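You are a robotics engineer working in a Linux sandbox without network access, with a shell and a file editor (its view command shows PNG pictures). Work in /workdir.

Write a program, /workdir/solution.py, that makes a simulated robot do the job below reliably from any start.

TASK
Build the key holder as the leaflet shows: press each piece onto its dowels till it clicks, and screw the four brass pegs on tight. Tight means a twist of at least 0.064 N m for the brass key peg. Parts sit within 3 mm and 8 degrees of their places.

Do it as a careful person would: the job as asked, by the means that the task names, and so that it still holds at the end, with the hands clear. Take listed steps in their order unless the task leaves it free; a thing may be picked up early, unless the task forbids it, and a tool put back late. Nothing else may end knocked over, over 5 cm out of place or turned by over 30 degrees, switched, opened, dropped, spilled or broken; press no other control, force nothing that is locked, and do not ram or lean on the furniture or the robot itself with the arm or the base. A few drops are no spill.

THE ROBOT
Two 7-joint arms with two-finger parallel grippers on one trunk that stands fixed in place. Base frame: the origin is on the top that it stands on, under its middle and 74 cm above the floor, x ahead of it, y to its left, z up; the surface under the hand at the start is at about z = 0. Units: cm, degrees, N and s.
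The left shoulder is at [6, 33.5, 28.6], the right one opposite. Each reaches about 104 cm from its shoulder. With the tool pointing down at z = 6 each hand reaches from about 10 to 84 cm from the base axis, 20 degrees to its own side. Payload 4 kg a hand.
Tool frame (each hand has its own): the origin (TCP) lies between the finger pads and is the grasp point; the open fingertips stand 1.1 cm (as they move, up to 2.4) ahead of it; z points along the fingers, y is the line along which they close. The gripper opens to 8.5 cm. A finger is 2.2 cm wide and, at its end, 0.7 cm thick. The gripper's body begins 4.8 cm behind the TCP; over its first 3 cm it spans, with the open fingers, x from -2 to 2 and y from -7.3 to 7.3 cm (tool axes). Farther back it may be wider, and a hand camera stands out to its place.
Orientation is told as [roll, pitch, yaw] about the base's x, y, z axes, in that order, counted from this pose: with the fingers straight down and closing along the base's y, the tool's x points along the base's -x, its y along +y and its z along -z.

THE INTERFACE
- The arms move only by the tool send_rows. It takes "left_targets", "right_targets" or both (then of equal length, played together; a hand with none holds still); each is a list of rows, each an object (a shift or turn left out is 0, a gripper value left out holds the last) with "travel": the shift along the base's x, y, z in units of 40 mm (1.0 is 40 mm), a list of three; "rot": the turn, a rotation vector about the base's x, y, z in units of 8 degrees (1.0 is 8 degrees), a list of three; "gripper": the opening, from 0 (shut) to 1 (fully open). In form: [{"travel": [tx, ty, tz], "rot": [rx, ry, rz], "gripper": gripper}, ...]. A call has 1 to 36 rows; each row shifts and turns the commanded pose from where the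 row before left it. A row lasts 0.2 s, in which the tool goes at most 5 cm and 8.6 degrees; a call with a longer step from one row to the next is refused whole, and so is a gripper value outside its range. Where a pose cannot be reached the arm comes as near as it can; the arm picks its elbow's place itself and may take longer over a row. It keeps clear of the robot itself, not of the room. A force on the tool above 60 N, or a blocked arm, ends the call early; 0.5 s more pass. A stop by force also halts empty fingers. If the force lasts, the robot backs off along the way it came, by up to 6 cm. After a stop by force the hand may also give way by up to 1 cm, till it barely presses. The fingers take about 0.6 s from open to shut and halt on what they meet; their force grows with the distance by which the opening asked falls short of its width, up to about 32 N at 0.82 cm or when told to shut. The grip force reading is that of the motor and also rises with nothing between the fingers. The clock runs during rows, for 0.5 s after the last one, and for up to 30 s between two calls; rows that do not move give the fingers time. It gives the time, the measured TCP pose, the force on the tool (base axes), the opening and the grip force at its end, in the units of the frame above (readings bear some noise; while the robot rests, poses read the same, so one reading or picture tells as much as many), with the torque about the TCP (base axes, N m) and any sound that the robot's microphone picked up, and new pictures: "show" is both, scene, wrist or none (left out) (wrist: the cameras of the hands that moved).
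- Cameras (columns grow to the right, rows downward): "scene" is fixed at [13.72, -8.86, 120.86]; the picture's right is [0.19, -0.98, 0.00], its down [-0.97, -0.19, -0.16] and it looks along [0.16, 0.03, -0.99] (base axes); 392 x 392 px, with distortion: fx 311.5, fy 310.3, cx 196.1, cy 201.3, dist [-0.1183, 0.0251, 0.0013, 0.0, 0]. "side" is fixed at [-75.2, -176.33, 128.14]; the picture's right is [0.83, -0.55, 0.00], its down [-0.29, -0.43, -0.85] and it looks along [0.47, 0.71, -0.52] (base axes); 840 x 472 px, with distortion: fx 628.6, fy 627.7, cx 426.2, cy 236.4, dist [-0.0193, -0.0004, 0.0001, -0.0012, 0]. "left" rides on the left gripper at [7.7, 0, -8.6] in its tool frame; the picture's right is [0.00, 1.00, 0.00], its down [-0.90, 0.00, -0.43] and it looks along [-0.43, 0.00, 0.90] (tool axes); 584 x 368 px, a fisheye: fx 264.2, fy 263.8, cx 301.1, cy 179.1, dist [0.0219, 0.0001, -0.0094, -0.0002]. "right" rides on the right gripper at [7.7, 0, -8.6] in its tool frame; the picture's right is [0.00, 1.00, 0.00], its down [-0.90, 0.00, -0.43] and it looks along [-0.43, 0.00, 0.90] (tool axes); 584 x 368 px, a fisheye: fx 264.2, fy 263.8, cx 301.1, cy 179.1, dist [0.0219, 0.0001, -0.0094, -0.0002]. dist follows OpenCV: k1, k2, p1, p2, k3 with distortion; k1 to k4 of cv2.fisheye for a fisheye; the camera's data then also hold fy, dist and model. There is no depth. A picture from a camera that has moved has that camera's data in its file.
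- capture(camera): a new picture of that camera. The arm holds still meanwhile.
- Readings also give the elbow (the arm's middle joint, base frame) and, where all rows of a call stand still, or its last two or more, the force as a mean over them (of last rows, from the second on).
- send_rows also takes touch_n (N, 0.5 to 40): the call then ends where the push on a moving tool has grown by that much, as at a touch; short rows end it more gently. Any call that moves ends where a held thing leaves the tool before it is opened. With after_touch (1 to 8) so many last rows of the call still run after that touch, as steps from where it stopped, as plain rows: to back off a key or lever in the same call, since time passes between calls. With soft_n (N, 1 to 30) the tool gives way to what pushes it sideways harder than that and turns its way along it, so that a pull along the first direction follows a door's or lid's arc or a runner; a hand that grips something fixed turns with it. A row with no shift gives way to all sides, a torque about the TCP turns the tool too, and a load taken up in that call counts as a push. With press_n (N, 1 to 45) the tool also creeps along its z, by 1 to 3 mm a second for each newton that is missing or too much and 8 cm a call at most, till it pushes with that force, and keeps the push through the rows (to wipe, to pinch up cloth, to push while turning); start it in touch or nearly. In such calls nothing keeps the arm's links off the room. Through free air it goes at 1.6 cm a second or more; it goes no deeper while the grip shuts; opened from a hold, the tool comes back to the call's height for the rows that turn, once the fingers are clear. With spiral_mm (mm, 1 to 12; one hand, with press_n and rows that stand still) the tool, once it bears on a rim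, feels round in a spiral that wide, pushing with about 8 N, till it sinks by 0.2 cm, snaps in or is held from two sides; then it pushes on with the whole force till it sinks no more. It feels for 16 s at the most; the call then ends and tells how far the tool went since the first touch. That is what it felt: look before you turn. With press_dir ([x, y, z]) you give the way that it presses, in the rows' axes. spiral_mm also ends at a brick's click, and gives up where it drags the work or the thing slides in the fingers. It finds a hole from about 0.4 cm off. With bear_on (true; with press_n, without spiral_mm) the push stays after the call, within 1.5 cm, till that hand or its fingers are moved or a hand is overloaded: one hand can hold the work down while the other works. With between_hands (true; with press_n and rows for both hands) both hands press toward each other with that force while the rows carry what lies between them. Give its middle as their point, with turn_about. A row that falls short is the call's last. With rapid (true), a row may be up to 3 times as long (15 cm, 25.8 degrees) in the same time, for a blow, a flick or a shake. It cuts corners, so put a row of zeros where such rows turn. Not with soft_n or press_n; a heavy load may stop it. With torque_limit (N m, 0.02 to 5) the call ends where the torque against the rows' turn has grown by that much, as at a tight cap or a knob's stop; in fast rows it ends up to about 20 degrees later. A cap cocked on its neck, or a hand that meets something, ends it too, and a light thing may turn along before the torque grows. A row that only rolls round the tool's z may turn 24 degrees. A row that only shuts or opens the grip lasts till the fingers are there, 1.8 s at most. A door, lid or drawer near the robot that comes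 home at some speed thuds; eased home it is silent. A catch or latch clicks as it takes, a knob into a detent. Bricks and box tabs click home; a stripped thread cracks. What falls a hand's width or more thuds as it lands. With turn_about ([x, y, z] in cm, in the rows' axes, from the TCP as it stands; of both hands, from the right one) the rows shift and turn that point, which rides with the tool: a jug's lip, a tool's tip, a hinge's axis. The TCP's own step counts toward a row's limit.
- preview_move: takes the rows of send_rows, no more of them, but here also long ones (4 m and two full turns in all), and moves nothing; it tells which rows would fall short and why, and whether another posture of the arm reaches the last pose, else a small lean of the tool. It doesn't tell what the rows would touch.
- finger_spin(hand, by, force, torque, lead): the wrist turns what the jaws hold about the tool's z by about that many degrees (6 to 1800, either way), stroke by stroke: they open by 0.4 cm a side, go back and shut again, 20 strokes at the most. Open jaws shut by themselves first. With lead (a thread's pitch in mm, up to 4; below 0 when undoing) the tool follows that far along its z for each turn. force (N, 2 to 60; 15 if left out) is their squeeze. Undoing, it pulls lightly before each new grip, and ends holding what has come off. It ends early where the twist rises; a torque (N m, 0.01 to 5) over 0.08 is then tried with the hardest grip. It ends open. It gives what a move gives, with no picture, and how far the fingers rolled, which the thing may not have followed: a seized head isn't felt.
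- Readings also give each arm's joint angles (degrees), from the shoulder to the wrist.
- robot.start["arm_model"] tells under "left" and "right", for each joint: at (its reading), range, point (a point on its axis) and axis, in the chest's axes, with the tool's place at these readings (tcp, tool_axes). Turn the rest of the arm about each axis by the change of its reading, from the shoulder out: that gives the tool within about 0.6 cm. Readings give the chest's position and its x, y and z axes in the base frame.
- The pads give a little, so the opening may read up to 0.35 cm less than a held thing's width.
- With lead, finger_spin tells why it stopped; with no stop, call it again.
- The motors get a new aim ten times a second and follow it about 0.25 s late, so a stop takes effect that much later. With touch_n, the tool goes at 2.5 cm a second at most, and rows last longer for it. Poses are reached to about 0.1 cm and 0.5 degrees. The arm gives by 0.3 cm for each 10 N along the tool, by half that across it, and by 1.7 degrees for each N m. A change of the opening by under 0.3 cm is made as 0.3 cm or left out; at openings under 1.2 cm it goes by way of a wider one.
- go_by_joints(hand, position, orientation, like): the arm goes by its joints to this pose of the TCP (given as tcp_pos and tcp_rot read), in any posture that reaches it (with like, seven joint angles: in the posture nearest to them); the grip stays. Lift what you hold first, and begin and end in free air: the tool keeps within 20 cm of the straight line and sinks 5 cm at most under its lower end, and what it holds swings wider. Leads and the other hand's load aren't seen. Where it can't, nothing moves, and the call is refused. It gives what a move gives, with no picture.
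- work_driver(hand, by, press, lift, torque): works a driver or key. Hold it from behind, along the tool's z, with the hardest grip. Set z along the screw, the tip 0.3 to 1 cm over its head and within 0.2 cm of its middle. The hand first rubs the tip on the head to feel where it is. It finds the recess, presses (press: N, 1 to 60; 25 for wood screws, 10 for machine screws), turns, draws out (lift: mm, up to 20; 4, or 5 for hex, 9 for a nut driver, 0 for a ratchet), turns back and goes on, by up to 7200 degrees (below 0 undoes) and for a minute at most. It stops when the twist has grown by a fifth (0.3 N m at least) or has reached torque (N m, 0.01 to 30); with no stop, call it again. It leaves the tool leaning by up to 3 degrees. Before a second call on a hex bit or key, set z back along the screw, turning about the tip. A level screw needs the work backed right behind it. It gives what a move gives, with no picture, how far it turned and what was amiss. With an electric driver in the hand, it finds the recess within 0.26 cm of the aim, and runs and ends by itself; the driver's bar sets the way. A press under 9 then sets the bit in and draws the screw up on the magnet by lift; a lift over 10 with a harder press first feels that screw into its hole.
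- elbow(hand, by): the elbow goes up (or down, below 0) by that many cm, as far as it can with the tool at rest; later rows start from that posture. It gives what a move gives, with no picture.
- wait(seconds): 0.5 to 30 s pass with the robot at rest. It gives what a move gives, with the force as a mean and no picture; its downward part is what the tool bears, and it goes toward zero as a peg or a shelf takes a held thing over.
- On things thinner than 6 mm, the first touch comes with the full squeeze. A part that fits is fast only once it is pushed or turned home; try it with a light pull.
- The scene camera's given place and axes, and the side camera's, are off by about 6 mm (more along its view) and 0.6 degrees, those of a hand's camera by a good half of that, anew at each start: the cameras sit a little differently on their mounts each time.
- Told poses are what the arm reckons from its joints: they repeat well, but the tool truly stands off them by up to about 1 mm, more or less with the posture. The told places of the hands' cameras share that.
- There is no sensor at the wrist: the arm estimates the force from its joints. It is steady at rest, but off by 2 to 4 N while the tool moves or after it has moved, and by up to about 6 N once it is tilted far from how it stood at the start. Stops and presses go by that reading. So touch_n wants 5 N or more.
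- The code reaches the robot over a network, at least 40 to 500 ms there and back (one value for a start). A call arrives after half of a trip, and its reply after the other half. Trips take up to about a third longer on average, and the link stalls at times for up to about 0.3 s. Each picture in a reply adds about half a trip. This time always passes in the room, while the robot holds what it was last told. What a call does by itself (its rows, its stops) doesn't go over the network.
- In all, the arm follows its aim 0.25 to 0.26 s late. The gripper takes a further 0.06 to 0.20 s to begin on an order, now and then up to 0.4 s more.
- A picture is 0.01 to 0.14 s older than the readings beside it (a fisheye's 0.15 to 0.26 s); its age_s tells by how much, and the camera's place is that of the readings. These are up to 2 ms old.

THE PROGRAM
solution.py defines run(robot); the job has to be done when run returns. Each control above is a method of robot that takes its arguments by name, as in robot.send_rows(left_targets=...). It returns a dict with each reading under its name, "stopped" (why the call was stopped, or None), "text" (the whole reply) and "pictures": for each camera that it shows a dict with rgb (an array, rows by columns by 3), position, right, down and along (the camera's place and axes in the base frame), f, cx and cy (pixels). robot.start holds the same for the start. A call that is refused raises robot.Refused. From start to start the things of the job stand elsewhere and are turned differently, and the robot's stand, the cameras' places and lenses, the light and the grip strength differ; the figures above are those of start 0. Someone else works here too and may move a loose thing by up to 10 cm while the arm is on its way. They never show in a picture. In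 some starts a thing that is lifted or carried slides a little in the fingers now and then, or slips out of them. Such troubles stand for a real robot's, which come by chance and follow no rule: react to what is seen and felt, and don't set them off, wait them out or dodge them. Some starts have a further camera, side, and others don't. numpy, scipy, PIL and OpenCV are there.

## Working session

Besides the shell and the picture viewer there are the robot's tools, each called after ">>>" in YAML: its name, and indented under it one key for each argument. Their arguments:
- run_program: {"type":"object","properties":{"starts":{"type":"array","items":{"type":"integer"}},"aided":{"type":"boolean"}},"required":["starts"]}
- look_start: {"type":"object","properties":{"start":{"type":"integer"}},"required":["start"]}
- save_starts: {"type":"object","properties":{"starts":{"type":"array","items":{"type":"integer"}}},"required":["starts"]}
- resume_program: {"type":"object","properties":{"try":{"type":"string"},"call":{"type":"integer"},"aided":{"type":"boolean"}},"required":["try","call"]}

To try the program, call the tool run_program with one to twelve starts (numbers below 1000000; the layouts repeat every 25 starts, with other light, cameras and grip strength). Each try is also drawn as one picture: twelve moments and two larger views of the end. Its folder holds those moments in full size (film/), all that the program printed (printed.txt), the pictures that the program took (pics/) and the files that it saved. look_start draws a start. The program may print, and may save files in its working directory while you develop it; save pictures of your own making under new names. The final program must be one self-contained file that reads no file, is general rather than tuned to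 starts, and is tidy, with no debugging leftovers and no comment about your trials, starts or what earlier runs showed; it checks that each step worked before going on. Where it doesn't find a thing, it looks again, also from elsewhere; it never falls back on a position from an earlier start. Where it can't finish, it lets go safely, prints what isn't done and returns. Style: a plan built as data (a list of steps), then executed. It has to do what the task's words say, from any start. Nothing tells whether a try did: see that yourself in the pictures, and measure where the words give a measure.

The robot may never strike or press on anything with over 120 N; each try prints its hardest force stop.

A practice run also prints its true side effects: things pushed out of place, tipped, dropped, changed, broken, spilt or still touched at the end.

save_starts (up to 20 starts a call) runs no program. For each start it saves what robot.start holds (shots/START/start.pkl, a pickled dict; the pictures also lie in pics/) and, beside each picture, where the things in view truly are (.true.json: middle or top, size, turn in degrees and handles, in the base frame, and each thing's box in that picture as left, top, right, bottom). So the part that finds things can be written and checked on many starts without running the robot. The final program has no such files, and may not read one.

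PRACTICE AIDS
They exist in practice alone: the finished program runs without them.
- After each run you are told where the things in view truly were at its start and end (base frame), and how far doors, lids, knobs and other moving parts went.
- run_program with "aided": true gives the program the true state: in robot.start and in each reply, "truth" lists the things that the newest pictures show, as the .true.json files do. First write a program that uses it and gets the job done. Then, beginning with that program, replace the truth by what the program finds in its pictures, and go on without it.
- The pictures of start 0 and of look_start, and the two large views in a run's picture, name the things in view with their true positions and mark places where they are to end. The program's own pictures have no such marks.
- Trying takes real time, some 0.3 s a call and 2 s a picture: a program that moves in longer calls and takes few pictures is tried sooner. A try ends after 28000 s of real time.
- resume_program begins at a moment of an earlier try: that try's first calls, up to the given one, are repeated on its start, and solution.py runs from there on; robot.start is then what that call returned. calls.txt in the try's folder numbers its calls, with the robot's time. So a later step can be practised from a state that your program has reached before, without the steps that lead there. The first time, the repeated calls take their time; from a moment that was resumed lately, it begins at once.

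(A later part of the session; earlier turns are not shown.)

View /workdir/start0/pics/000_scene.png

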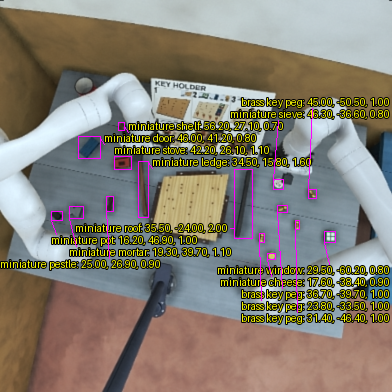

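```bash
cd /workdir/dev; for f in e5.py e6.py e7.py; do echo "### $f"; cat $f; done; cat ../runs/008_start0/printed.txt | cut -c1-330 | head -40
```

```text
### e5.py


def go(h, goal, z=9, **kw):
    a = h.pose.copy(); a[2, 3] = max(a[2, 3], z); b = goal.copy(); b[2, 3] = max(b[2, 3], z)
    pa = h.present_polar(); pa[2] = a[2, 3]
    path = line(h.pose, a) + h.arc(pa, h.polar(b)) + line(b, goal)
    ok = h.can_follow(path)
    if not ok: print('PREVIEW', CALLS[-1][3]['text'][:300])
    r = h.follow(path, rest=2, **kw)
    if r['stopped']: print('STOP', r['stopped'])
    return ok
def lean_grip(C, yaw, lean, width, low=0.25):
    R = turn(z=yaw) @ DOWN @ turn(y=lean)
    tip = fingertip(width); s, c = abs(math.sin(math.radians(lean))), math.cos(math.radians(lean))
    sg = 1 if lean >= 0 else -1; corner = np.array([-1.1 * sg, 0, tip])
    h = C[2] - low
    a = min(h * c / max(s, 1e-6), 2.2 / c - h * s / c); b = h * s / c
    mid = apply(R, corner) + UP * h + unit(apply(R, (sg, 0, 0)) * (1, 1, 0)) * (a - b) / 2
    return shift(*(C - mid)) @ R
def run(robot):
    link = Link(robot); R, L = Hand(link, 'right'), Hand(link, 'left'); R.mount, L.mount = MR0, ML0
    pegs = [t for t in robot.start['truth'] if 'peg' in t['name']]
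    pegs = list({tuple(t['centre']): t for t in pegs}.values())
    go(L, L.from_polar(0, 32, 28, 170))
    try:
        for i, t in enumerate(pegs):
            P = shift(t['centre'][0], t['centre'][1], 0.95) @ turn(z=t['yaw']) @ turn(y=-88)
            C = apply(P, (0, 0, 1.05)); lp = [-25, -30, -20, -25][i]
            G = lean_grip(C, t['yaw'], lp, 2.0)
            print('peg', i, t['centre'], t['yaw'], 'polar', R.polar(G), 'cam z', apply(G, (7.7, 0, -8.6)))
            TAG[0] = 'pre'; go(R, shift(z=3) @ G, opening=4.5); R.look(); R.move(G, 1.0, rest=1); R.settle(G, 0.08, 0.6)
            R.grip(0); sh(R, 'grip'); TAG[0] = 'grip'; R.look()
            held = inverse(R.pose) @ P
            spot = [(45, -31), (30, -35), (36, -36), (50, -40)][i]
            best = []
            for yaw in range(0, 360, 30):
                T = shift(*spot, 1.7) @ turn(z=yaw) @ inverse(held)
                p = R.polar(T); e = R.elbow_at(T)
                a = shift(z=6) @ R.pose; pa = R.present_polar(); pa[2] += 6
                ok = R.can_follow(line(R.pose, a) + R.arc(pa, R.polar(shift(z=5) @ T)) + [T])
                best.append((int(p[3]), e is not None, ok))
                if ok and e is not None and (len(best) == 1 or 'T0' not in locals() or T0 is None or abs(p[3] - [90, 180, 120, 60][i]) < abs(R.polar(T0)[3] - [90, 180, 120, 60][i])): T0 = T
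            print(sorted(best))
            T, T0 = T0, None
            go(R, shift(z=1.0) @ T, z=9); sh(R, 'over'); TAG[0] = 'over'; R.look()
            R.move(shift(z=-0.3) @ T, 0.15, touch_n=5); sh(R, 'down %.2f' % T[2, 3])
            R.grip(4.0); R.move(shift(z=5) @ R.pose, 1.5, rest=2); TAG[0] = 'set'; R.look()
            S = shift(*spot, 1.7)
            G = shift(*spot, 1.9 + fingertip(2.0)) @ turn(z=-150) @ DOWN
            go(R, shift(z=2.5) @ G, z=9); TAG[0] = 'stand'; v = R.look()
            d, s = best_shift(v, [(PEG.solid, S)], 20); f = refine(v, [(PEG.solid, np.eye(4))], shifted_in_picture(v, S, d), (.3, .3, .02, .1, .1, .1))
            print('stands', f.pose[:3, 3], f.support, [(x['centre'], x['tilt']) for x in LOG[-1][2]['truth'] if 'peg' in x['name'] and math.dist(x['centre'][:2], spot) < 4])
            G[:2, 3] = f.pose[:2, 3]
            R.move(G, 1.0, rest=1); R.settle(G); R.grip(0); sh(R, 'grip2'); TAG[0] = 'grip2'; R.look()
            held = inverse(R.pose) @ f.pose
            seat = B0 @ PLAN[5 - i].seat
            T = seat @ turn(z=-60) @ inverse(held)
            T = nudged(T, np.r_[0, 0, 0, rotvec(turn(z=heading(-T[:3, 0])) @ DOWN @ inverse(T))])
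            go(R, shift(z=1.5) @ T, z=11); R.settle(shift(z=1.3) @ T); TAG[0] = 'hover'; v = R.look()
            bodies = [(BOARD, np.eye(4))] + [p for s in PLAN for p in s.pins]
            fb = refine(v, bodies, B0, (.15, .15, .1, .2, .2, .3), blockers=[(PEG.solid, R.pose @ held)])
            fp = refine(v, [(PEG.solid, np.eye(4))], R.pose @ held, (.15, .15, .03, .5, .5, .1))
            off = (fb.pose @ PLAN[5 - i].seat)[:3, 3] - fp.pose[:3, 3]
            print('hover', fb.support, fp.support, fp.seen, difference(fb.pose, B0), difference(fp.pose, R.pose @ held), 'off', off, 'polar', R.polar(T))
            T = shift(*off) @ R.pose
            R.settle(shift(z=1.1) @ T); R.move(shift(z=-0.1) @ T, 0.08, touch_n=5); sh(R, 'touch seat z %.2f' % T[2, 3]); R.look()
            if i == 1:
                R.play([{}] * 6, press_n=8, spiral_mm=3); sh(R, 'spiral')
            for k in range(3):
                r = link.call('finger_spin', hand='right', by=[360, 1800, 1800, 1800][i] if k == 0 else 1800, force=20, torque=0.08, lead=1.0)
                sh(R, 'spin'); print({k: v for k, v in r.items() if not k.startswith(('left', 'right', 'chest', 'truth', 'text'))})
                TAG[0] = 'spin'; R.look(); print([(x['centre'], x['tilt'], x['yaw']) for x in LOG[-1][2]['truth'] if 'peg' in x['name'] and math.dist(x['centre'][:2], T[:2, 3]) < 3])
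                if r['stopped']: break
            R.move(shift(z=6) @ R.pose, rest=2); TAG[0] = 'after'; R.look()
        TAG[0] = 'side'
        go(R, shift(40, -12, 22) @ turn(z=-180) @ DOWN); go(L, shift(40, 12, 30) @ turn(x=-65) @ turn(z=180) @ DOWN, opening=8.5); L.look()
        go(R, shift(40, -12, 22) @ turn(z=-90) @ DOWN); L.look()
    finally:
        save()
### e6.py


def run(robot):
    print([k for k in robot.start if not k.startswith(('left', 'right'))])
    if 'arm_model' not in robot.start:
        robot.start['arm_model'] = {'left': {'point': [[6, 33, 0]]}, 'right': {'point': [[6, -33, 0]]}}
    link = Link(robot); R, L = Hand(link, 'right'), Hand(link, 'left'); R.mount, L.mount = MR0, ML0
    def pegyaw(p):
        r = link.call('capture', camera='right')
        return [(x['centre'], x['yaw']) for x in r['truth'] if 'peg' in x['name'] and math.dist(x['centre'][:2], p) < 3]
    try:
        L.follow(L.arc(L.present_polar(), np.array([0, 32, 28, 170, 0, 0])))
        for i, y in enumerate((-1.08, 4.92, -13.01)):
            G = shift(21.33, y, 5.55) @ turn(z=-100) @ DOWN
            R.follow(R.arc(R.present_polar(), R.polar(shift(z=5) @ G)), opening=3.2); R.move(G, 1.0, rest=1); R.settle(G)
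            if i == 2:
                for tq in (0.12, 0.16, 0.25):
                    r = link.call('finger_spin', hand='right', by=120, force=20, torque=tq, lead=1.0); sh(R, 'spin %s' % tq); print(pegyaw((21.3, y)))
                break
            R.grip(0); print(pegyaw((21.3, y))); m0 = R.read('moment')[2]
            for k in range(30 if i == 0 else 14):
                r = R.play([{'rot': [0, 0, (-1 if i == 0 else 1) * (3 if k < 14 else 6) / 8]}, {}, {}])
                print(k, 'yaw %.1f' % R.read('tcp_rot')[2], 'Mz %.2f' % (R.read('moment')[2] - m0), r.get('heard'), pegyaw((21.3, y)) if k % 4 == 3 else '')
            R.grip(3.2); R.move(shift(z=5) @ R.pose)
    finally:
        save()
### e7.py


def go(h, goal, z=9, **kw):
    a = h.pose.copy(); a[2, 3] = max(a[2, 3], z); b = goal.copy(); b[2, 3] = max(b[2, 3], z)
    pa = h.present_polar(); pa[2] = a[2, 3]
    path = line(h.pose, a) + h.arc(pa, h.polar(b)) + line(b, goal)
    ok = h.can_follow(path)
    if not ok: print('PREVIEW', CALLS[-1][3]['text'][:300])
    r = h.follow(path, rest=2, **kw)
    if r['stopped']: print('STOP', r['stopped'])
    return ok

def run(robot):
    link = Link(robot); R, L = Hand(link, 'right'), Hand(link, 'left'); R.mount, L.mount = MR0, ML0
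    try:
        go(R, R.from_polar(0, 32, 28, 170))
        P0 = shift(56.2, 27.1, 0.7) @ turn(z=70); dark = []
        for s in (1, -1):
            P = P0 @ turn(x=90 * s); n = -P[:3, 2]
            eye = P[:3, 3] + n * 11 + UP * 14
            for yaw in (70, 250):
                T = shift(*eye) @ turn(z=yaw) @ DOWN @ shift(-7.7, 0, 8.6)
                if 60 < L.polar(T)[3] < 300: break
            go(L, T, opening=8.5); TAG[0] = 'sideview'; v = L.look()
            d, sc = best_shift(v, [(SHELF.solid, P)], 15); f = refine(v, [(SHELF.solid, np.eye(4))], shifted_in_picture(v, P, d), (.3, .3, .03, .1, .1, 3))
            lum = lambda pts: sample(v.image, v.project(apply(f.pose, pts))).mean()
            dark.append((lum([(x, 0, -1.3) for x in (-2.8, 2.8)]) / lum([(x, 0, -1.3) for x in (-3.6, -2, 2, 3.6)]), f.pose)); print(s, dark[-1][0], f.support, f.pose[:3, 3])
        P = min(dark, key=lambda d: d[0])[1]
        if P[2, 1] < 0: P = P @ turn(z=180)
        for e in (1, -1):
            G = P @ shift(3.1 * e, -0.45 + fingertip(2.6), 0) @ turn(x=-90) @ turn(z=90 + 90 * e) @ DOWN
            print(e, L.polar(G), G[:3, 0] @ P[:3, 0])
            if 60 < L.polar(G)[3] < 300: break
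        go(L, shift(z=3) @ G, opening=5); L.move(G, 1.0, rest=1); L.settle(G, 0.08, 0.6); L.grip(0); sh(L, 'gripA'); TAG[0] = 'gripA'; L.look()
        held = inverse(L.pose) @ P
        GB = shift(-2.3 * e, 0, -0.7 + fingertip(1.4)) @ turn(z=90 - 90 * e) @ DOWN
        opts = []
        for yaw in range(0, 360, 30):
            H = shift(36, 5, 13) @ turn(z=yaw) @ turn(x=45)
            A, B = H @ inverse(held), H @ GB
            okA = L.can_follow(line(L.pose, shift(z=10) @ L.pose) + L.arc(L.polar(shift(z=10) @ L.pose), L.polar(A))); okB = R.can_follow(R.arc(R.present_polar(), R.polar(B)))
            print(yaw, np.round(L.polar(A)[3:]), okA, L.elbow_at(A) is not None, np.round(R.polar(B)[3:]), okB, R.elbow_at(B) is not None)
            if okA and okB: opts.append((abs(wrap(yaw)), H))
        H = min(opts, key=lambda o: o[0])[1]
        go(L, H @ inverse(held), z=11); sh(L, 'present'); TAG[0] = 'present'; L.look()
        H = L.pose @ held
        go(R, H @ GB @ shift(z=-5), opening=4.5, z=11); sh(R, 'B pre'); TAG[0] = 'Bpre'; v = R.look()
        for c in gripper_pieces(L.width): v.cover(apply(L.pose, c), 3)
        d, sc = best_shift(v, [(SHELF.solid, H)], 10); f = refine(v, [(SHELF.solid, np.eye(4))], shifted_in_picture(v, H, d), (.3, .3, .3, 2, 2, 2)); print(d, sc, f.support, f.seen, difference(f.pose, H))
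        R.move(H @ GB, 1.0, rest=1, touch_n=8); R.settle(H @ GB); TAG[0] = 'Bin'; R.look(); R.grip(0); sh(R, 'gripB'); sh(L, 'A')
        L.grip(4.5); sh(R, 'B alone'); L.move(L.pose @ shift(z=-5), 1.5); TAG[0] = 'Balone'; R.look()
        go(L, L.from_polar(0, 32, 28, 170))
        S = shift(54, -47, 1.3) @ turn(z=0)
        if not 60 < R.polar(S @ GB)[3] < 300: S = S @ turn(z=180)
        go(R, shift(z=1) @ S @ GB, z=10); R.move(shift(z=-0.4) @ S @ GB, 0.15, touch_n=5); sh(R, 'down'); R.grip(3.5); R.move(shift(z=5) @ R.pose, 1.5, rest=2); TAG[0] = 'set'; R.look()
        TAG[0] = 'mast'
        for T in (shift(25, -14, 22) @ turn(z=180) @ DOWN, shift(22, -18, 14) @ turn(z=-200) @ DOWN @ turn(y=-25), shift(32, -5, 20) @ turn(z=-180) @ DOWN @ turn(y=-35), shift(32, -5, 35) @ turn(z=-180) @ DOWN @ turn(y=-50)):
            go(R, T, opening=8.5); R.look()
        go(R, R.from_polar(0, 32, 28, 170))
        for T in (shift(20, 14, 16) @ turn(z=220) @ DOWN @ turn(y=-25),):
            go(L, T, opening=8.5); L.look()
        TAG[0] = 'leaflet'
        for T in (shift(52, 34, 24) @ turn(z=90) @ DOWN, shift(62, 34, 22) @ turn(z=90) @ DOWN @ turn(y=-20), shift(58, 40, 24) @ turn(z=20) @ DOWN):
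            go(L, T); L.look()
        go(R, shift(60, -42, 24) @ turn(z=-90) @ DOWN); R.look()
    finally:
        save()
peg 0 [36.7, -39.7, 1.0] 125.0 polar [-14.33  32.69   2.92 220.67  16.29  18.96] cam z [ 43.76 -49.78   7.46]
grip t17 [37.7, -41.04, 2.95] [0.0, -24.7, 124.9] F [0.7, 0.7, 1.5] M [-0.08, -0.01, 0.15] w 1.99 q [-35, 45, -14, 109, -4, 48, -29] []
[(2, False, False), (31, True, True), (60, True, True), (90, True, True), (120, True, True), (151, False, False), (183, False, False), (214, False, False), (245, True, True), (275, True, True), (305, True, True), (334, False, True)]
over t24 [44.93, -32.95, 4.41] [-0.5, 63.4, -90.6] F [-0.8, 1.0, 0.5] M [-0.27, -0.05, 0.14] w 1.99 q [-71, 89, -67, 97, 20, 58, 101] []
down 3.44 t26 [44.98, -32.96, 3.52] [0.3, 63.4, -89.9] F [0.0, 0.2, 1.0] M [-0.07, -0.06, 0.19] w 1.99 q [-71, 90, -66, 96, 20, 58, 102] ["stopped in row 9 (right hand): the force on the tool changed by as much as was asked; the commanded pose now lies on the row's line, as far along as the tool got"]
stands [ 45.06 -31.02   1.7 ] 0.6604023880407097 [([45.0, -31.0, 1.7], 0)]
grip2 t40 [45.02, -31.07, 4.39] [-0.1, 0.4, -149.7] F [-0.3, 0.7, 1.3] M [0.1, -0.08, 0.2] w 1.95 q [-12, 37, -21, 116, 24, 30, 4] []
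hover 0.7352888210775619 0.6147578459230614 0.7908869249491031 [ 0.03  0.07 -0.06  0.01  0.01  0.01] [ 0.13  0.16  0.01  0.06 -0.13 -0.  ] off [-0.1  -0.17 -1.45] polar [ 52.34  25.22   5.59 352.04   0.    -0.  ]
touch seat z 5.52 t56 [21.34, -13.13, 5.87] [0.0, 0.3, 60.4] F [-0.3, 1.1, 1.5] M [-0.01, -0.01, 0.16] w 1.95 q [59, 24, 9, 141, -13, 16, -158] ["stopped in row 12 (right hand): the force on the tool changed by as much as was asked; the commanded pose now lies on the row's line, as far along as the tool got"]
spin t87 [21.27, -13.01, 5.81] [0.5, 0.7, 60.6] F [-0.3, -1.3, 0.7] M [0.27, -0.07, 0.04] w 2.92 q [78, 26, 35, 141, -42, 23, -126] ['fingers rolled: 360.0', 'strokes: 3']
{'stopped': None, 'time': 87.4, 'fingers rolled': 360.0, 'strokes': 3, 'pictures': {}}
[([21.3, -12.9, 3.1], 0, 121.0)]
spin t152 [21.23, -13.01, 5.55] [1.0, 0.4, 132.1] F [-0.6, -0.3, 1.2] M [0.05, -0.12, 0.12] w 2.92 q [66, 25, 18, 141, -24, 18, -75] ['fingers rolled: 690.0', 'strokes: 6', 'stopped: the twist at the wrist rose to the torque asked for']
{'stopped': 'the twist at the wrist rose to the torque asked for', 'time': 151.9, 'fingers rolled': 690.0, 'strokes': 6, 'pictures': {}}
[([21.2, -13.0, 2.9], 0, 130.0)]
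peg 1 [45.0, -50.5, 1.0] 40.0 polar [-26.3   42.02   2.9  293.7   27.47 -12.06] cam z [ 35.27 -58.67   6.5 ]
grip t161 [43.61, -51.63, 2.94] [-0.2, -29.8, 40.2] F [-0.9, 1.2, 0.0] M [-0.15, -0.14, 0.11] w 1.99 q [-25, 46, 32, 120, -77, 54, -24] []
[(23, True, True), (51, True, True), (80, True, True), (110, True, True), (142, False, False), (174, False, False), (207, False, False), (238, True, False), (269, True, True), (299, True, True), (327, True, True), (355, True, True)]
STOP stopped in row 22 (right hand): the held thing left the tool; the commanded pose is now the measured one
over t167 [33.7, -39.8, 9.0] [-42.8, 29.3, 172.5] F [2.3, -0.3, 0.9] M [0.03, 0.32, 0.38] w 0.0 q [-54, 42, 11, 136, -63, 58, 130] ['stopped in row 22 (right hand): the held thing left the tool; the commanded pose is now the measured one']
down 3.56 t179 [28.84, -36.56, 3.04] [0.3, 58.5, -119.8] F [1.3, 0.4, 1.2] M [-0.14, 0.12, 0.27] w 0.0 q [-95, 68, -32, 135, -27, 27, 159] []
stands [ 31.51 -34.67   1.7 ] 0.34761298905302024 [([32.5, -34.7, 1.0], 86)]
grip2 t193 [31.4, -34.67, 4.44] [-0.4, -0.2, -150.0] F [-0.3, -0.6, 3.5] M [0.19, 0.03, 0.17] w 0.0 q [2, 27, 8, 141, -17, 13, 52] []
STOP stopped in row 3 (right hand): the held thing left the tool; the commanded pose is now the measured one
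hover 0.9388589554001828 0.4700642674291712 0.29999317702069833 [-0.04  0.04 -0.05  0.07  0.04 -0.11] [-0.02 -0.03 -0.    0.01  0.02 -0.  ] off [-0.03  0.1  -1.29] polar [ 59.16  30.22   5.64 359.16   0.    -0.  ]
touch seat z 5.59 t212 [21.54, -6.98, 5.47] [-0.2, 0.4, 60.0] F [-0.6, 0.5, 1.5] M [-0.05, -0.12, 0.31] w 0.0 q [97, 36, 52, 133, -53, 36, -123] []
spiral t230 [21.74, -6.71, 4.48] [0.1, 0.5, 60.0] F [-2.9, -0.1, 9.0] M [-0.04, -0.07, 0.14] w 0.0 q [94, 37, 50, 133, -55, 35, -121] ['the right tool went since the first touch: [0.21, 0.28, 0.0]']
spin t232 [21.74, -6.72, 4.49] [-0.1, 0.4, 60.1] F [-0.5, 0.2, 1.8] M [-0.04, -0.18, 0.14] w 0.0 q [95, 37, 50, 133, -55, 34, -121] ['fingers rolled: 0.0', 'strokes: 0', 'stopped: the jaws are shut, and hold nothing']
{'stopped': 'the jaws are shut, and hold nothing', 'time': 231.6, 'fingers rolled': 0.0, 'strokes': 0, 'pictures': {}}
[]
peg 2 [23.8, -33.5, 1.0] -179.0 polar [ -1.38  19.53   2.91 177.62  -0.83  19.98] cam z [ 35.7  -33.29   8.36]
grip t243 [25.55, -33.45, 2.91] [0.5, -19.9, -179.3] F [0.2, 0.5, 1.1] M [0.07, -0.15, 0.16] w 1.99 q [15, 36, 20, 135, -19, 32, 23] []
[(23, True, True), (51, True, True), (81, True, True), (111, True, True), (142, False, False), (174, False, False), (206, False, False), (237, True, True), (268, True, True), (298, True, True), (326, True, True), (355, True, True)]
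over t248 [35.01, -37.69, 4.51] [-0.2, 67.9, -120.6] F [0.4, 0.3, 2.0] M [-0.31, 0.11, 0.23] w 1.99 q [-95, 76, -41, 124, -20, 34, 145] []
down 3.52 t251 [35.05, -37.58, 3.57] [-0.2, 67.6, -120.5] F [0.5, 1.0, 2.2] M [-0.32, 0.19, 0.31] w 1.99 q [-94, 77, -40, 124, -20, 33, 146] ["stopped in row 9 (right hand): the force on the tool changed by as much as was asked; the commanded pose now lies on the row's line, as far along as the tool got"]
stands [ 36.03 -35.98   1.7 ] 0.6635232781746347 [([32.9, -35.2, 1.0], 86), ([36.0, -36.0, 1.7], 0)]
grip2 t265 [36.04, -35.98, 4.33] [0.0, -0.4, -149.7] F [0.5, 0.5, -0.2] M [-0.13, 0.03, 0.13] w 1.95 q [2, 30, 10, 133, -14, 19, 50] []
hover 0.9108470189415259 0.5283898156289651 0.8058712971699554 [ 0.02  0.07 -0.07  0.14 -0.01 -0.04] [ 0.02  0.12  0.01  0.12  0.09 -0.  ] off [ 0.03 -0.07 -1.39] polar [64.25 35.41  5.53  3.95 -0.   -0.  ]
touch seat z 5.46 t282 [21.36, -1.13, 5.86] [-0.3, -0.3, 60.4] F [-0.4, 1.1, 1.9] M [-0.03, 0.06, 0.21] w 1.95 q [39, 36, -35, 122, 39, 33, 138] ["stopped in row 12 (right hand): the force on the tool changed by as much as was asked; the commanded pose now lies on the row's line, as far along as the tool got"]
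spin t346 [21.36, -1.1, 5.5] [0.2, 0.5, 110.5] F [-1.1, 0.6, 0.7] M [-0.05, -0.14, 0.17] w 2.92 q [86, 33, 30, 123, -31, 31, -103] ['fingers rolled: 1030.0', 'strokes: 6']
```

```bash
cd /workdir/runs; ls */ | head -120; cat 009_start0/printed.txt | cut -c1-300 | head -60
```

```text
003_start0/:
calls.txt
film
film.png
pics
printed.txt
solution.py

004_start0/:
calls.txt
film
film.png
log.pkl
pics
printed.txt
solution.py

005_start0/:
calls.txt
film
film.png
log.pkl
pics
printed.txt
solution.py

006_start2/:
calls.txt
film
film.png
log.pkl
pics
printed.txt
solution.py

006_start4/:
calls.txt
film
film.png
log.pkl
pics
printed.txt
solution.py

007_start0/:
calls.txt
film
film.png
log.pkl
pics
printed.txt
solution.py

008_start0/:
calls.pkl
calls.txt
film
film.png
log.pkl
pics
printed.txt
solution.py

009_start0/:
calls.pkl
calls.txt
film
film.png
log.pkl
pics
printed.txt
solution.py

010_start0/:
calls.pkl
calls.txt
film
film.png
log.pkl
pics
printed.txt
solution.py

011_start10/:
bench.pkl
calls.pkl
calls.txt
film
film.png
log.pkl
pics
printed.txt
solution.py

011_start16/:
bench.pkl
calls.pkl
calls.txt
film
film.png
log.pkl
pics
printed.txt
solution.py

011_start22/:
bench.pkl
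calls.pkl
calls.txt
film
film.png
log.pkl
pics
printed.txt
solution.py

011_start8/:
bench.pkl
calls.pkl
calls.txt
['stopped', 'text', 'time', 'chest position', 'chest axes', 'truth', 'pictures', 'arm_model']
[([21.3, -1.0, 2.9], 102.0)]
0 yaw -102.8 Mz 0.09 None 
1 yaw -105.6 Mz 0.14 None 
2 yaw -108.8 Mz 0.21 None 
3 yaw -111.5 Mz 0.13 None [([21.3, -1.0, 2.9], 92.0)]
4 yaw -114.8 Mz 0.11 None 
5 yaw -117.6 Mz -0.01 None 
6 yaw -120.6 Mz 0.17 None 
7 yaw -123.6 Mz 0.13 None [([21.3, -1.0, 2.9], 92.0)]
8 yaw -126.5 Mz 0.16 None 
9 yaw -129.5 Mz 0.19 None 
10 yaw -132.6 Mz 0.15 None 
11 yaw -135.8 Mz 0.08 None [([21.3, -1.0, 2.9], 92.0)]
12 yaw -138.7 Mz 0.10 None 
13 yaw -141.7 Mz 0.01 None 
14 yaw -147.5 Mz 0.19 None 
15 yaw -153.7 Mz 0.15 None [([21.3, -1.0, 2.9], 92.0)]
16 yaw -159.7 Mz 0.08 None 
17 yaw -165.7 Mz 0.14 None 
18 yaw -171.3 Mz 0.25 None 
19 yaw -177.9 Mz 0.19 None [([21.3, -1.0, 2.9], 92.0)]
20 yaw 176.1 Mz 0.01 None 
21 yaw 170.4 Mz 0.06 None 
22 yaw 164.6 Mz 0.31 None 
23 yaw 158.6 Mz 0.16 None [([21.3, -1.0, 2.9], 92.0)]
24 yaw 152.4 Mz 0.06 None 
25 yaw 146.5 Mz 0.12 None 
26 yaw 140.3 Mz 0.13 None 
27 yaw 134.3 Mz 0.13 None [([21.3, -1.0, 2.9], 92.0)]
28 yaw 128.4 Mz -0.08 None 
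29 yaw 122.6 Mz 0.16 None 
[([21.3, 5.0, 2.9], 136.0)]
0 yaw -96.9 Mz -0.04 None 
1 yaw -93.9 Mz -0.10 None 
2 yaw -90.9 Mz 0.06 None 
3 yaw -87.9 Mz 0.00 None [([21.3, 5.0, 2.9], 147.0)]
4 yaw -84.9 Mz 0.01 None 
5 yaw -81.6 Mz 0.03 None 
6 yaw -78.9 Mz -0.06 None 
7 yaw -75.7 Mz 0.07 None [([21.3, 5.0, 2.9], 160.0)]
8 yaw -73.0 Mz -0.03 None 
9 yaw -70.0 Mz -0.02 None 
10 yaw -66.8 Mz -0.03 None 
11 yaw -63.7 Mz 0.03 None [([21.3, 5.0, 2.9], 172.0)]
12 yaw -60.8 Mz -0.01 None 
13 yaw -57.7 Mz -0.06 None 
spin 0.12 t597 [21.38, -12.96, 5.45] [-0.2, 0.3, -114.0] F [-0.2, 0.5, 1.1] M [0.02, -0.09, 0.3] w 2.92 q [53, 24, 2, 141, -4, 14, 18] ['fingers rolled: 2.0', 'strokes: 2', 'stopped: the twist at the wrist rose to the torque asked for']
[([21.3, -13.0, 2.9], 123.0)]
spin 0.16 t609 [21.42, -12.93, 5.44] [-0.2, 0.3, -123.0] F [0.6, 0.4, 0.8] M [-0.07, 0.11, 0.32] w 2.92 q [55, 24, 4, 141, -7, 14, 13] ['fingers rolled: 2.0', 'strokes: 2', 'stopped: the twist at the wrist rose to the torque asked for']
[([21.3, -13.0, 2.9], 122.0)]
spin 0.25 t624 [21.35, -12.94, 5.4] [0.0, 0.2, -141.8] F [-1.1, -1.3, 2.1] M [0.16, -0.28, 0.25] w 2.92 q [58, 24, 8, 142, -13, 14, 0] ['fingers rolled: 48.0', 'strokes: 2', 'stopped: the twist at the wrist rose to the torque asked for']
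[([21.2, -13.0, 2.9], 121.0)]
```

```bash
cd /workdir/runs; cat 008_start0/printed.txt | cut -c1-260 | sed -n 41,70p; cat ../dev/e4.py; cat 007_start0/printed.txt | cut -c1-260 | head -50
```

```text
{'stopped': None, 'time': 345.8, 'fingers rolled': 1030.0, 'strokes': 6, 'pictures': {}}
[([21.3, -1.1, 2.9], 0, 144.0)]
spin t359 [21.38, -1.08, 5.53] [0.5, 0.5, 129.0] F [-0.9, 0.1, -0.4] M [0.0, -0.17, 0.25] w 2.92 q [82, 32, 24, 123, -25, 30, -90] ['fingers rolled: 32.0', 'strokes: 2', 'stopped: the twist at the wrist rose to the torque asked for']
{'stopped': 'the twist at the wrist rose to the torque asked for', 'time': 359.2, 'fingers rolled': 32.0, 'strokes': 2, 'pictures': {}}
[([21.3, -1.1, 2.9], 0, 102.0)]
peg 3 [31.4, -46.4, 1.0] -170.0 polar [-25.83  30.08   2.92 144.17 -14.64  20.27] cam z [ 43.52 -44.26   7.46]
grip t370 [33.05, -46.05, 2.94] [-0.1, -24.9, -170.3] F [0.3, 2.1, 1.7] M [-0.08, -0.1, 0.19] w 1.99 q [-4, 43, 17, 114, 0, 47, 28] []
[(20, False, False), (49, True, True), (78, True, True), (108, True, True), (139, True, True), (170, False, False), (202, False, False), (233, True, True), (263, True, True), (293, True, True), (322, False, False), (351, False, False)]
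over t376 [50.9, -41.8, 4.42] [-0.2, 63.2, -60.3] F [-0.7, -0.5, 1.1] M [-0.27, -0.21, 0.05] w 1.99 q [-38, 83, -29, 44, -8, 108, 140] []
down 3.45 t378 [50.96, -41.71, 3.68] [-0.2, 63.3, -60.3] F [-0.1, 0.4, 2.2] M [-0.13, -0.15, 0.19] w 1.99 q [-38, 83, -28, 44, -8, 108, 141] ["stopped in row 9 (right hand): the force on the tool changed by as much as was asked; the commanded pose now lies on 
stands [ 49.96 -40.02   1.7 ] 0.6620282106735953 [([49.9, -40.0, 1.7], 0)]
grip2 t392 [50.05, -40.06, 4.44] [0.1, 0.2, -149.9] F [0.0, 0.2, 3.2] M [-0.03, -0.17, 0.26] w 1.99 q [-6, 39, 5, 106, -6, 35, 44] []
hover 0.8884384393917057 0.5718207803005282 0.7544108156918224 [ 0.11  0.05 -0.03  0.08  0.17 -0.06] [ 0.09  0.11  0.01  0.08 -0.16 -0.  ] off [ 0.12 -0.14 -1.26] polar [68.01 40.86  5.64  7.91 -0.   -0.  ]
touch seat z 5.63 t409 [21.34, 4.82, 5.94] [0.0, -0.1, 60.0] F [0.8, -0.8, 1.7] M [0.11, 0.01, 0.28] w 1.99 q [39, 43, -43, 112, 44, 43, 132] ["stopped in row 13 (right hand): the force on the tool changed by as much as was asked; the commanded pose now lies o
spin t473 [21.3, 4.92, 5.65] [-0.1, -1.0, 109.9] F [-1.0, 0.2, 0.8] M [-0.03, -0.23, 0.2] w 2.96 q [86, 36, 26, 114, -28, 35, -111] ['fingers rolled: 1030.0', 'strokes: 6']
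{'stopped': None, 'time': 472.9, 'fingers rolled': 1030.0, 'strokes': 6, 'pictures': {}}
[([21.3, 5.0, 2.9], 0, 176.0)]
spin t486 [21.3, 4.92, 5.68] [-0.4, -0.2, 129.4] F [-0.6, 0.2, -0.4] M [-0.03, -0.13, 0.3] w 2.96 q [83, 36, 22, 114, -22, 34, -97] ['fingers rolled: 32.0', 'strokes: 2', 'stopped: the twist at the wrist rose to the torque asked for']
{'stopped': 'the twist at the wrist rose to the torque asked for', 'time': 486.2, 'fingers rolled': 32.0, 'strokes': 2, 'pictures': {}}
[([21.3, 5.0, 2.9], 0, 136.0)]
def extra(l):
    return [x for x in l['text'].split('\n') if not x.startswith(('left_', 'right_', 'chest', 'time', 'left joints', 'right joints'))]
def run(robot):
    b = Bot(robot)
    T = {}
    for t in robot.start['truth']:
        T.setdefault(t['name'].split()[-1], t)
    def sh(h, tag):
        l = b.last; print(tag, l[h+'_tcp_pos'], l[h+'_tcp_rot'], 'F', l[h+'_force'], l[h+'_width'], [x[:150] for x in extra(l)])
    jobs = [('right', 'window', 0, (8.4, 13.6), (0, 0)), ('left', 'door', 0, (8.4, 5.0), (0.15, 0)), ('right', 'sieve', 0, (1.4, 13.8), (0.25, 0)), ('left', 'stove', 0, (-7.8, 2.7), (0, 0)), ('right', 'roof', 103.5, (0, 16.8), (0, 0)), ('left', 'ledge', 90, (0, 0), (0, 0))]
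    for h, nm, ang, ab, off in jobs:
        o = 'right' if h == 'left' else 'left'; sg = 1 if h == 'left' else -1
        t = T[nm]; c = np.array(t['centre']); top = t['foot_top_z'][1]
        b.go(o, [38, -sg*40, 25], down(0))
        yaw = sg*((sg*(t['yaw']+ang-90)+10) % 180-10)
        y2 = yaw+(-90-t['yaw']); y2 = sg*((sg*y2+30) % 360-30)
        if sg*y2 > 240: y2 -= sg*180; 
        b.go(h, [c[0], c[1], 15], down(yaw/2)); b.go(h, [c[0], c[1], 8], down(yaw), grip=7.0)
        gz = max(2.9, top+1.5)
        b.go(h, [c[0], c[1], gz], still=2)
        b.send(h, [{'gripper': 0}, {}, {}]); sh(h, nm+' grip'); p0, R0_ = b.pose(h)
        b.go(h, [c[0], c[1], gz+6])
        tgt = np.array([25.58+ab[1]-sg*0.045+off[0], -4.03-ab[0]+off[1], gz+1.2])
        tgt[:2] += rz(y2-yaw)[:2, 0]*((p0-c)@rz(0)[:, 0])*0
        b.go(h, (np.array([c[0], c[1], gz+6])+tgt+[0, 0, 6])/2, down((yaw+y2)/2))
        b.go(h, tgt+[0, 0, 1.5], down(y2), still=2); b.go(h, tgt+[0, 0, 1.2], down(y2), still=2); sh(h, 'over %s' % tgt); b.snap(h, nm)
        b.go(h, tgt-[0, 0, 0.2], step=0.1, touch_n=6); sh(h, 'touch')
        for f in (8, 14, 20, 28, 40):
            b.send(h, [{}]*8, press_n=f); sh(h, 'press %d' % f)
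            if 'click' in b.last['text']: break
        else:
            b.send(h, [{}]*8, press_n=30, spiral_mm=4); sh(h, 'spiral')
        print({k: v for k, v in b.last.items() if not k.startswith(('left', 'right', 'chest', 'truth', 'text'))})
        b.send(h, [{'gripper': (b.last[h+'_width']+0.8)/8.5}, {}]); p, R = b.pose(h)
        b.go(h, p+[0, 0, 8], still=2); b.snap(h, nm); b.go(h, [38, sg*25, 20], down(y2/2)); b.go(h, [38, sg*30, 20], down(0), grip=8.5)
    b.save()
window grip [29.51, -60.1, 3.11] [-0.2, -0.1, -81.8] F [0.2, 0.3, 1.3] 4.21 []
over [ 39.225 -12.43    4.3  ] [39.24, -12.43, 5.52] [-0.3, 0.2, 0.1] F [0.1, -0.3, 1.9] 4.21 []
STOP stopped in row 9 (right hand): the force on the tool changed by as much as was asked; the commanded pose now lies on the row's line, as far along as the tool got
touch [39.27, -12.37, 5.11] [-0.3, 0.2, 0.1] F [0.5, -0.3, 2.5] 4.21 ["stopped in row 9 (right hand): the force on the tool changed by as much as was asked; the commanded pose now lies on the row's line, as far along as t"]
press 8 [39.27, -12.37, 5.1] [-0.2, 0.2, 0.2] F [-0.7, -1.6, 9.6] 4.21 []
press 14 [39.28, -12.37, 5.1] [-0.2, 0.2, 0.2] F [-1.5, -0.8, 14.1] 4.21 []
press 20 [39.28, -12.36, 5.1] [-0.2, 0.1, 0.2] F [-1.1, -1.5, 20.9] 4.21 []
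press 28 [39.38, -12.38, 4.99] [-0.2, 0.1, 0.2] F [-2.1, -2.6, 27.8] 4.21 []
press 40 [39.5, -12.34, 3.45] [0.0, -0.3, 0.1] F [-3.3, -3.7, 38.2] 4.21 []
spiral [39.25, -13.1, 3.52] [0.0, -0.5, 1.5] F [8.7, -1.8, 11.9] 4.21 ['the right tool went since the first touch: [-0.22, -0.74, 0.08]']
{'stopped': None, 'time': 46.3, 'the right tool went since the first touch': [-0.22, -0.74, 0.08], 'pictures': {}}
door grip [46.01, 41.2, 3.09] [0.0, -0.1, 153.7] F [-1.3, -0.3, 2.5] 4.21 []
over [ 30.685 -12.43    4.3  ] [30.68, -12.43, 5.55] [-0.1, 0.0, 0.2] F [-0.6, -1.1, -1.0] 4.21 []
STOP stopped in row 8 (left hand): the force on the tool changed by as much as was asked; the commanded pose now lies on the row's line, as far along as the tool got
touch [30.69, -12.44, 5.1] [-0.1, 0.0, 0.2] F [0.0, -1.6, 2.4] 4.21 ["stopped in row 8 (left hand): the force on the tool changed by as much as was asked; the commanded pose now lies on the row's line, as far along as th"]
press 8 [30.69, -12.49, 5.1] [-0.2, -0.1, 0.2] F [-1.1, -1.1, 6.4] 4.21 []
press 14 [30.67, -12.49, 5.1] [-0.2, -0.1, 0.2] F [-1.9, 0.8, 12.4] 4.21 []
press 20 [30.67, -12.5, 5.1] [-0.1, -0.1, 0.2] F [-2.8, 2.7, 19.6] 4.21 []
press 28 [30.69, -12.54, 4.91] [-0.1, -0.2, 0.2] F [-3.3, 4.6, 28.0] 4.21 []
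press 40 [30.69, -12.57, 4.89] [-0.2, -0.4, 0.2] F [-4.6, 7.4, 40.9] 4.21 []
STOP stopped in row 8 (left hand): it sank and bears again, or is held from two sides; the commanded pose is now the measured one
spiral [30.48, -12.28, 4.03] [-2.2, -0.6, -0.5] F [-0.4, 1.2, 1.2] 4.21 ['the left tool went since the first touch: [-0.23, 0.28, -0.85]', 'heard: snap', 'stopped in row 8 (left hand): it sank and bears again, or is held from two sides; the commanded pose is n
{'stopped': 'stopped in row 8 (left hand): it sank and bears again, or is held from two sides; the commanded pose is now the measured one', 'time': 84.8, 'the left tool went since the first touch': [-0.23, 0.28, -0.85], 'heard': 'snap', 'stopped in row 8 (left
sieve grip [46.3, -36.62, 3.16] [0.3, 0.0, -25.9] F [0.8, -0.3, 1.4] 3.78 []
over [39.675 -5.43   4.3  ] [39.7, -5.44, 5.59] [-0.1, 0.3, 0.3] F [0.8, -0.1, 0.6] 3.78 []
STOP stopped in row 7 (right hand): the force on the tool changed by as much as was asked; the commanded pose now lies on the row's line, as far along as the tool got
touch [39.67, -5.48, 5.16] [-0.1, 0.4, 0.3] F [0.3, 0.3, 1.0] 3.78 ["stopped in row 7 (right hand): the force on the tool changed by as much as was asked; the commanded pose now lies on the row's line, as far along as t"]
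press 8 [39.69, -5.47, 5.15] [-0.1, 0.4, 0.4] F [-0.6, -1.0, 7.5] 3.78 []
press 14 [39.8, -5.49, 5.11] [-0.1, 0.2, 0.3] F [-0.3, -1.8, 13.8] 3.78 []
press 20 [40.04, -5.46, 4.9] [-0.1, -0.3, -0.1] F [1.5, -3.3, 19.3] 3.78 []
press 28 [39.95, -5.45, 3.52] [0.0, -0.2, 0.0] F [1.3, -3.2, 24.5] 3.74 []
press 40 [39.95, -5.45, 3.52] [0.0, -0.2, 0.0] F [-1.4, -6.8, 40.4] 3.74 []
spiral [39.69, -5.74, 3.52] [0.0, -0.1, 1.0] F [3.8, -0.2, 7.9] 3.74 ['the right tool went since the first touch: [-0.26, -0.27, 0.0]']
{'stopped': None, 'time': 133.4, 'the right tool went since the first touch': [-0.26, -0.27, 0.0], 'pictures': {}}
stove grip [42.26, 26.12, 3.76] [0.0, -0.2, 18.9] F [0.3, -0.5, 2.1] 6.01 []
over [28.235  3.77   4.9  ] [28.29, 3.77, 6.06] [0.2, 0.0, 0.2] F [1.3, -0.6, -1.4] 6.01 []
STOP stopped in row 6 (left hand): the force on the tool changed by as much as was asked; the commanded pose now lies on the row's line, as far along as the tool got
touch [28.31, 3.78, 5.78] [0.2, 0.0, 0.2] F [-0.6, 1.1, 2.4] 6.01 ["stopped in row 6 (left hand): the force on the tool changed by as much as was asked; the commanded pose now lies on the row's line, as far along as th"]
press 8 [28.31, 3.78, 5.77] [0.1, 0.0, 0.2] F [-1.1, 2.0, 7.2] 6.01 []
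press 14 [28.32, 3.78, 5.76] [-0.2, 0.0, 0.2] F [-2.1, 3.8, 15.1] 6.01 []
press 20 [28.36, 3.76, 5.69] [-0.1, -0.1, 0.3] F [-0.5, 5.0, 19.4] 6.01 []
press 28 [28.21, 3.78, 4.36] [0.1, -0.1, 0.1] F [-1.2, 3.7, 23.5] 6.01 ['heard: snap']
press 40 [28.37, 3.77, 3.09] [0.0, -0.2, 0.2] F [-0.6, 5.1, 40.2] 6.01 []
STOP stopped in row 8 (left hand): it sank and bears again, or is held from two sides; the commanded pose is now the measured one
spiral [28.42, 3.76, 3.14] [0.0, -0.8, 0.4] F [-0.3, 0.8, 1.0] 6.01 ['the left tool went since the first touch: [0.07, -0.01, 0.02]', 'stopped in row 8 (left hand): it sank and bears again, or is held from two sides; the commanded pose is now the measured one'
{'stopped': 'stopped in row 8 (left hand): it sank and bears again, or is held from two sides; the commanded pose is now the measured one', 'time': 172.9, 'the left tool went since the first touch': [0.07, -0.01, 0.02], 'stopped in row 8 (left hand)': 'it sank
roof grip [35.59, -23.99, 5.47] [0.4, -0.2, -1.0] F [0.2, -0.3, 2.3] 1.4 []
over [42.425 -4.03   6.7  ] [42.43, -3.95, 8.12] [0.5, -0.3, -76.4] F [0.5, 0.9, 6.1] 1.4 []
STOP stopped in row 7 (right hand): the force on the tool changed by as much as was asked; the commanded pose now lies on the row's line, as far along as the tool got
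touch [42.55, -3.97, 7.96] [0.3, -0.1, -76.5] F [-0.7, 1.8, 2.8] 1.4 ["stopped in row 7 (right hand): the force on the tool changed by as much as was asked; the commanded pose now lies on the row's line, as far along as t"]
```

```bash
cd /workdir/runs; cat 007_start0/printed.txt | cut -c1-200 | sed -n 51,80p;  cat 007_start0/calls.txt | head -12 | cut -c1-250; ls 007_start0/film 007_start0/pics | head -40
```

```text
press 8 [42.5, -4.0, 7.92] [0.5, -0.3, -76.3] F [0.1, 2.1, 7.2] 1.4 []
press 14 [42.46, -3.89, 7.71] [0.5, -0.1, -76.1] F [-0.4, 1.9, 13.0] 1.4 []
press 20 [42.65, -3.86, 7.61] [0.8, 0.2, -75.5] F [1.6, 1.1, 17.8] 1.44 []
press 28 [42.51, -4.02, 6.77] [0.3, 0.0, -76.2] F [-2.2, -2.7, 25.9] 1.4 []
press 40 [42.5, -3.86, 5.31] [0.2, 0.0, -76.1] F [-4.3, -3.5, 38.5] 1.4 []
STOP stopped in row 8 (right hand): it sank and bears again, or is held from two sides; the commanded pose is now the measured one
spiral [42.62, -4.0, 4.87] [4.5, 2.1, -74.0] F [-1.8, 0.6, 2.7] 1.4 ['the right tool went since the first touch: [0.1, -0.14, -0.43]', 'stopped in row 8 (right hand): it sank and bears again, or is he
{'stopped': 'stopped in row 8 (right hand): it sank and bears again, or is held from two sides; the commanded pose is now the measured one', 'time': 219.1, 'the right tool went since the first touch':
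ledge grip [34.56, 15.83, 4.74] [0.0, 0.1, 18.1] F [1.4, -0.6, 2.0] 1.4 []
over [25.535 -4.03   5.9  ] [25.57, -4.01, 7.14] [0.1, 0.5, 89.8] F [-1.3, -1.8, 0.8] 1.4 []
STOP stopped in row 15 (left hand): the force on the tool changed by as much as was asked; the commanded pose now lies on the row's line, as far along as the tool got
touch [25.51, -3.98, 5.9] [0.1, 0.5, 90.0] F [0.4, -0.2, -0.7] 1.4 ['heard: snap', "stopped in row 15 (left hand): the force on the tool changed by as much as was asked; the commanded pose now lies on
press 8 [25.51, -3.98, 5.9] [0.0, 0.5, 90.0] F [-0.5, 1.9, 7.4] 1.4 []
press 14 [25.51, -3.99, 5.9] [0.0, 0.4, 90.0] F [-1.2, 3.1, 12.1] 1.4 []
press 20 [25.51, -3.99, 5.89] [-0.1, 0.3, 90.0] F [-1.9, 4.4, 18.9] 1.4 []
press 28 [25.52, -4.06, 5.65] [-0.1, 0.4, 90.0] F [-4.5, 4.1, 26.2] 1.4 []
press 40 [25.52, -4.26, 4.31] [-0.2, 0.3, 90.0] F [-5.6, 2.7, 39.4] 1.4 []
spiral [25.56, -4.32, 4.33] [-0.3, 0.2, 90.3] F [1.1, -1.2, 8.0] 1.4 ['the left tool went since the first touch: [0.05, -0.06, 0.03]']
{'stopped': None, 'time': 269.6, 'the left tool went since the first touch': [0.05, -0.06, 0.03], 'pictures': {}}
1 2.4 s send_rows
2 5.0 s send_rows
3 6.8 s send_rows
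4 8.1 s send_rows
5 9.7 s send_rows
6 10.7 s send_rows
7 12.8 s send_rows
8 15.1 s send_rows
9 16.3 s send_rows
10 16.4 s capture
11 18.7 s send_rows
12 20.9 s send_rows
007_start0/film:
00_0s.png
01_19s.png
02_46s.png
03_65s.png
04_85s.png
05_96s.png
06_114s.png
07_141s.png
08_173s.png
09_204s.png
10_231s.png
11_277s.png

007_start0/pics:
000_left.json
000_left.png
000_right.json
000_right.png
000_scene.json
000_scene.png
000_side.json
000_side.png
012_right.json
012_right.png
025_right.json
025_right.png
040_left.json
040_left.png
053_left.json
053_left.png
068_right.json
068_right.png
081_right.json
081_right.png
095_left.json
095_left.png
107_left.json
107_left.png
120_right.json
```

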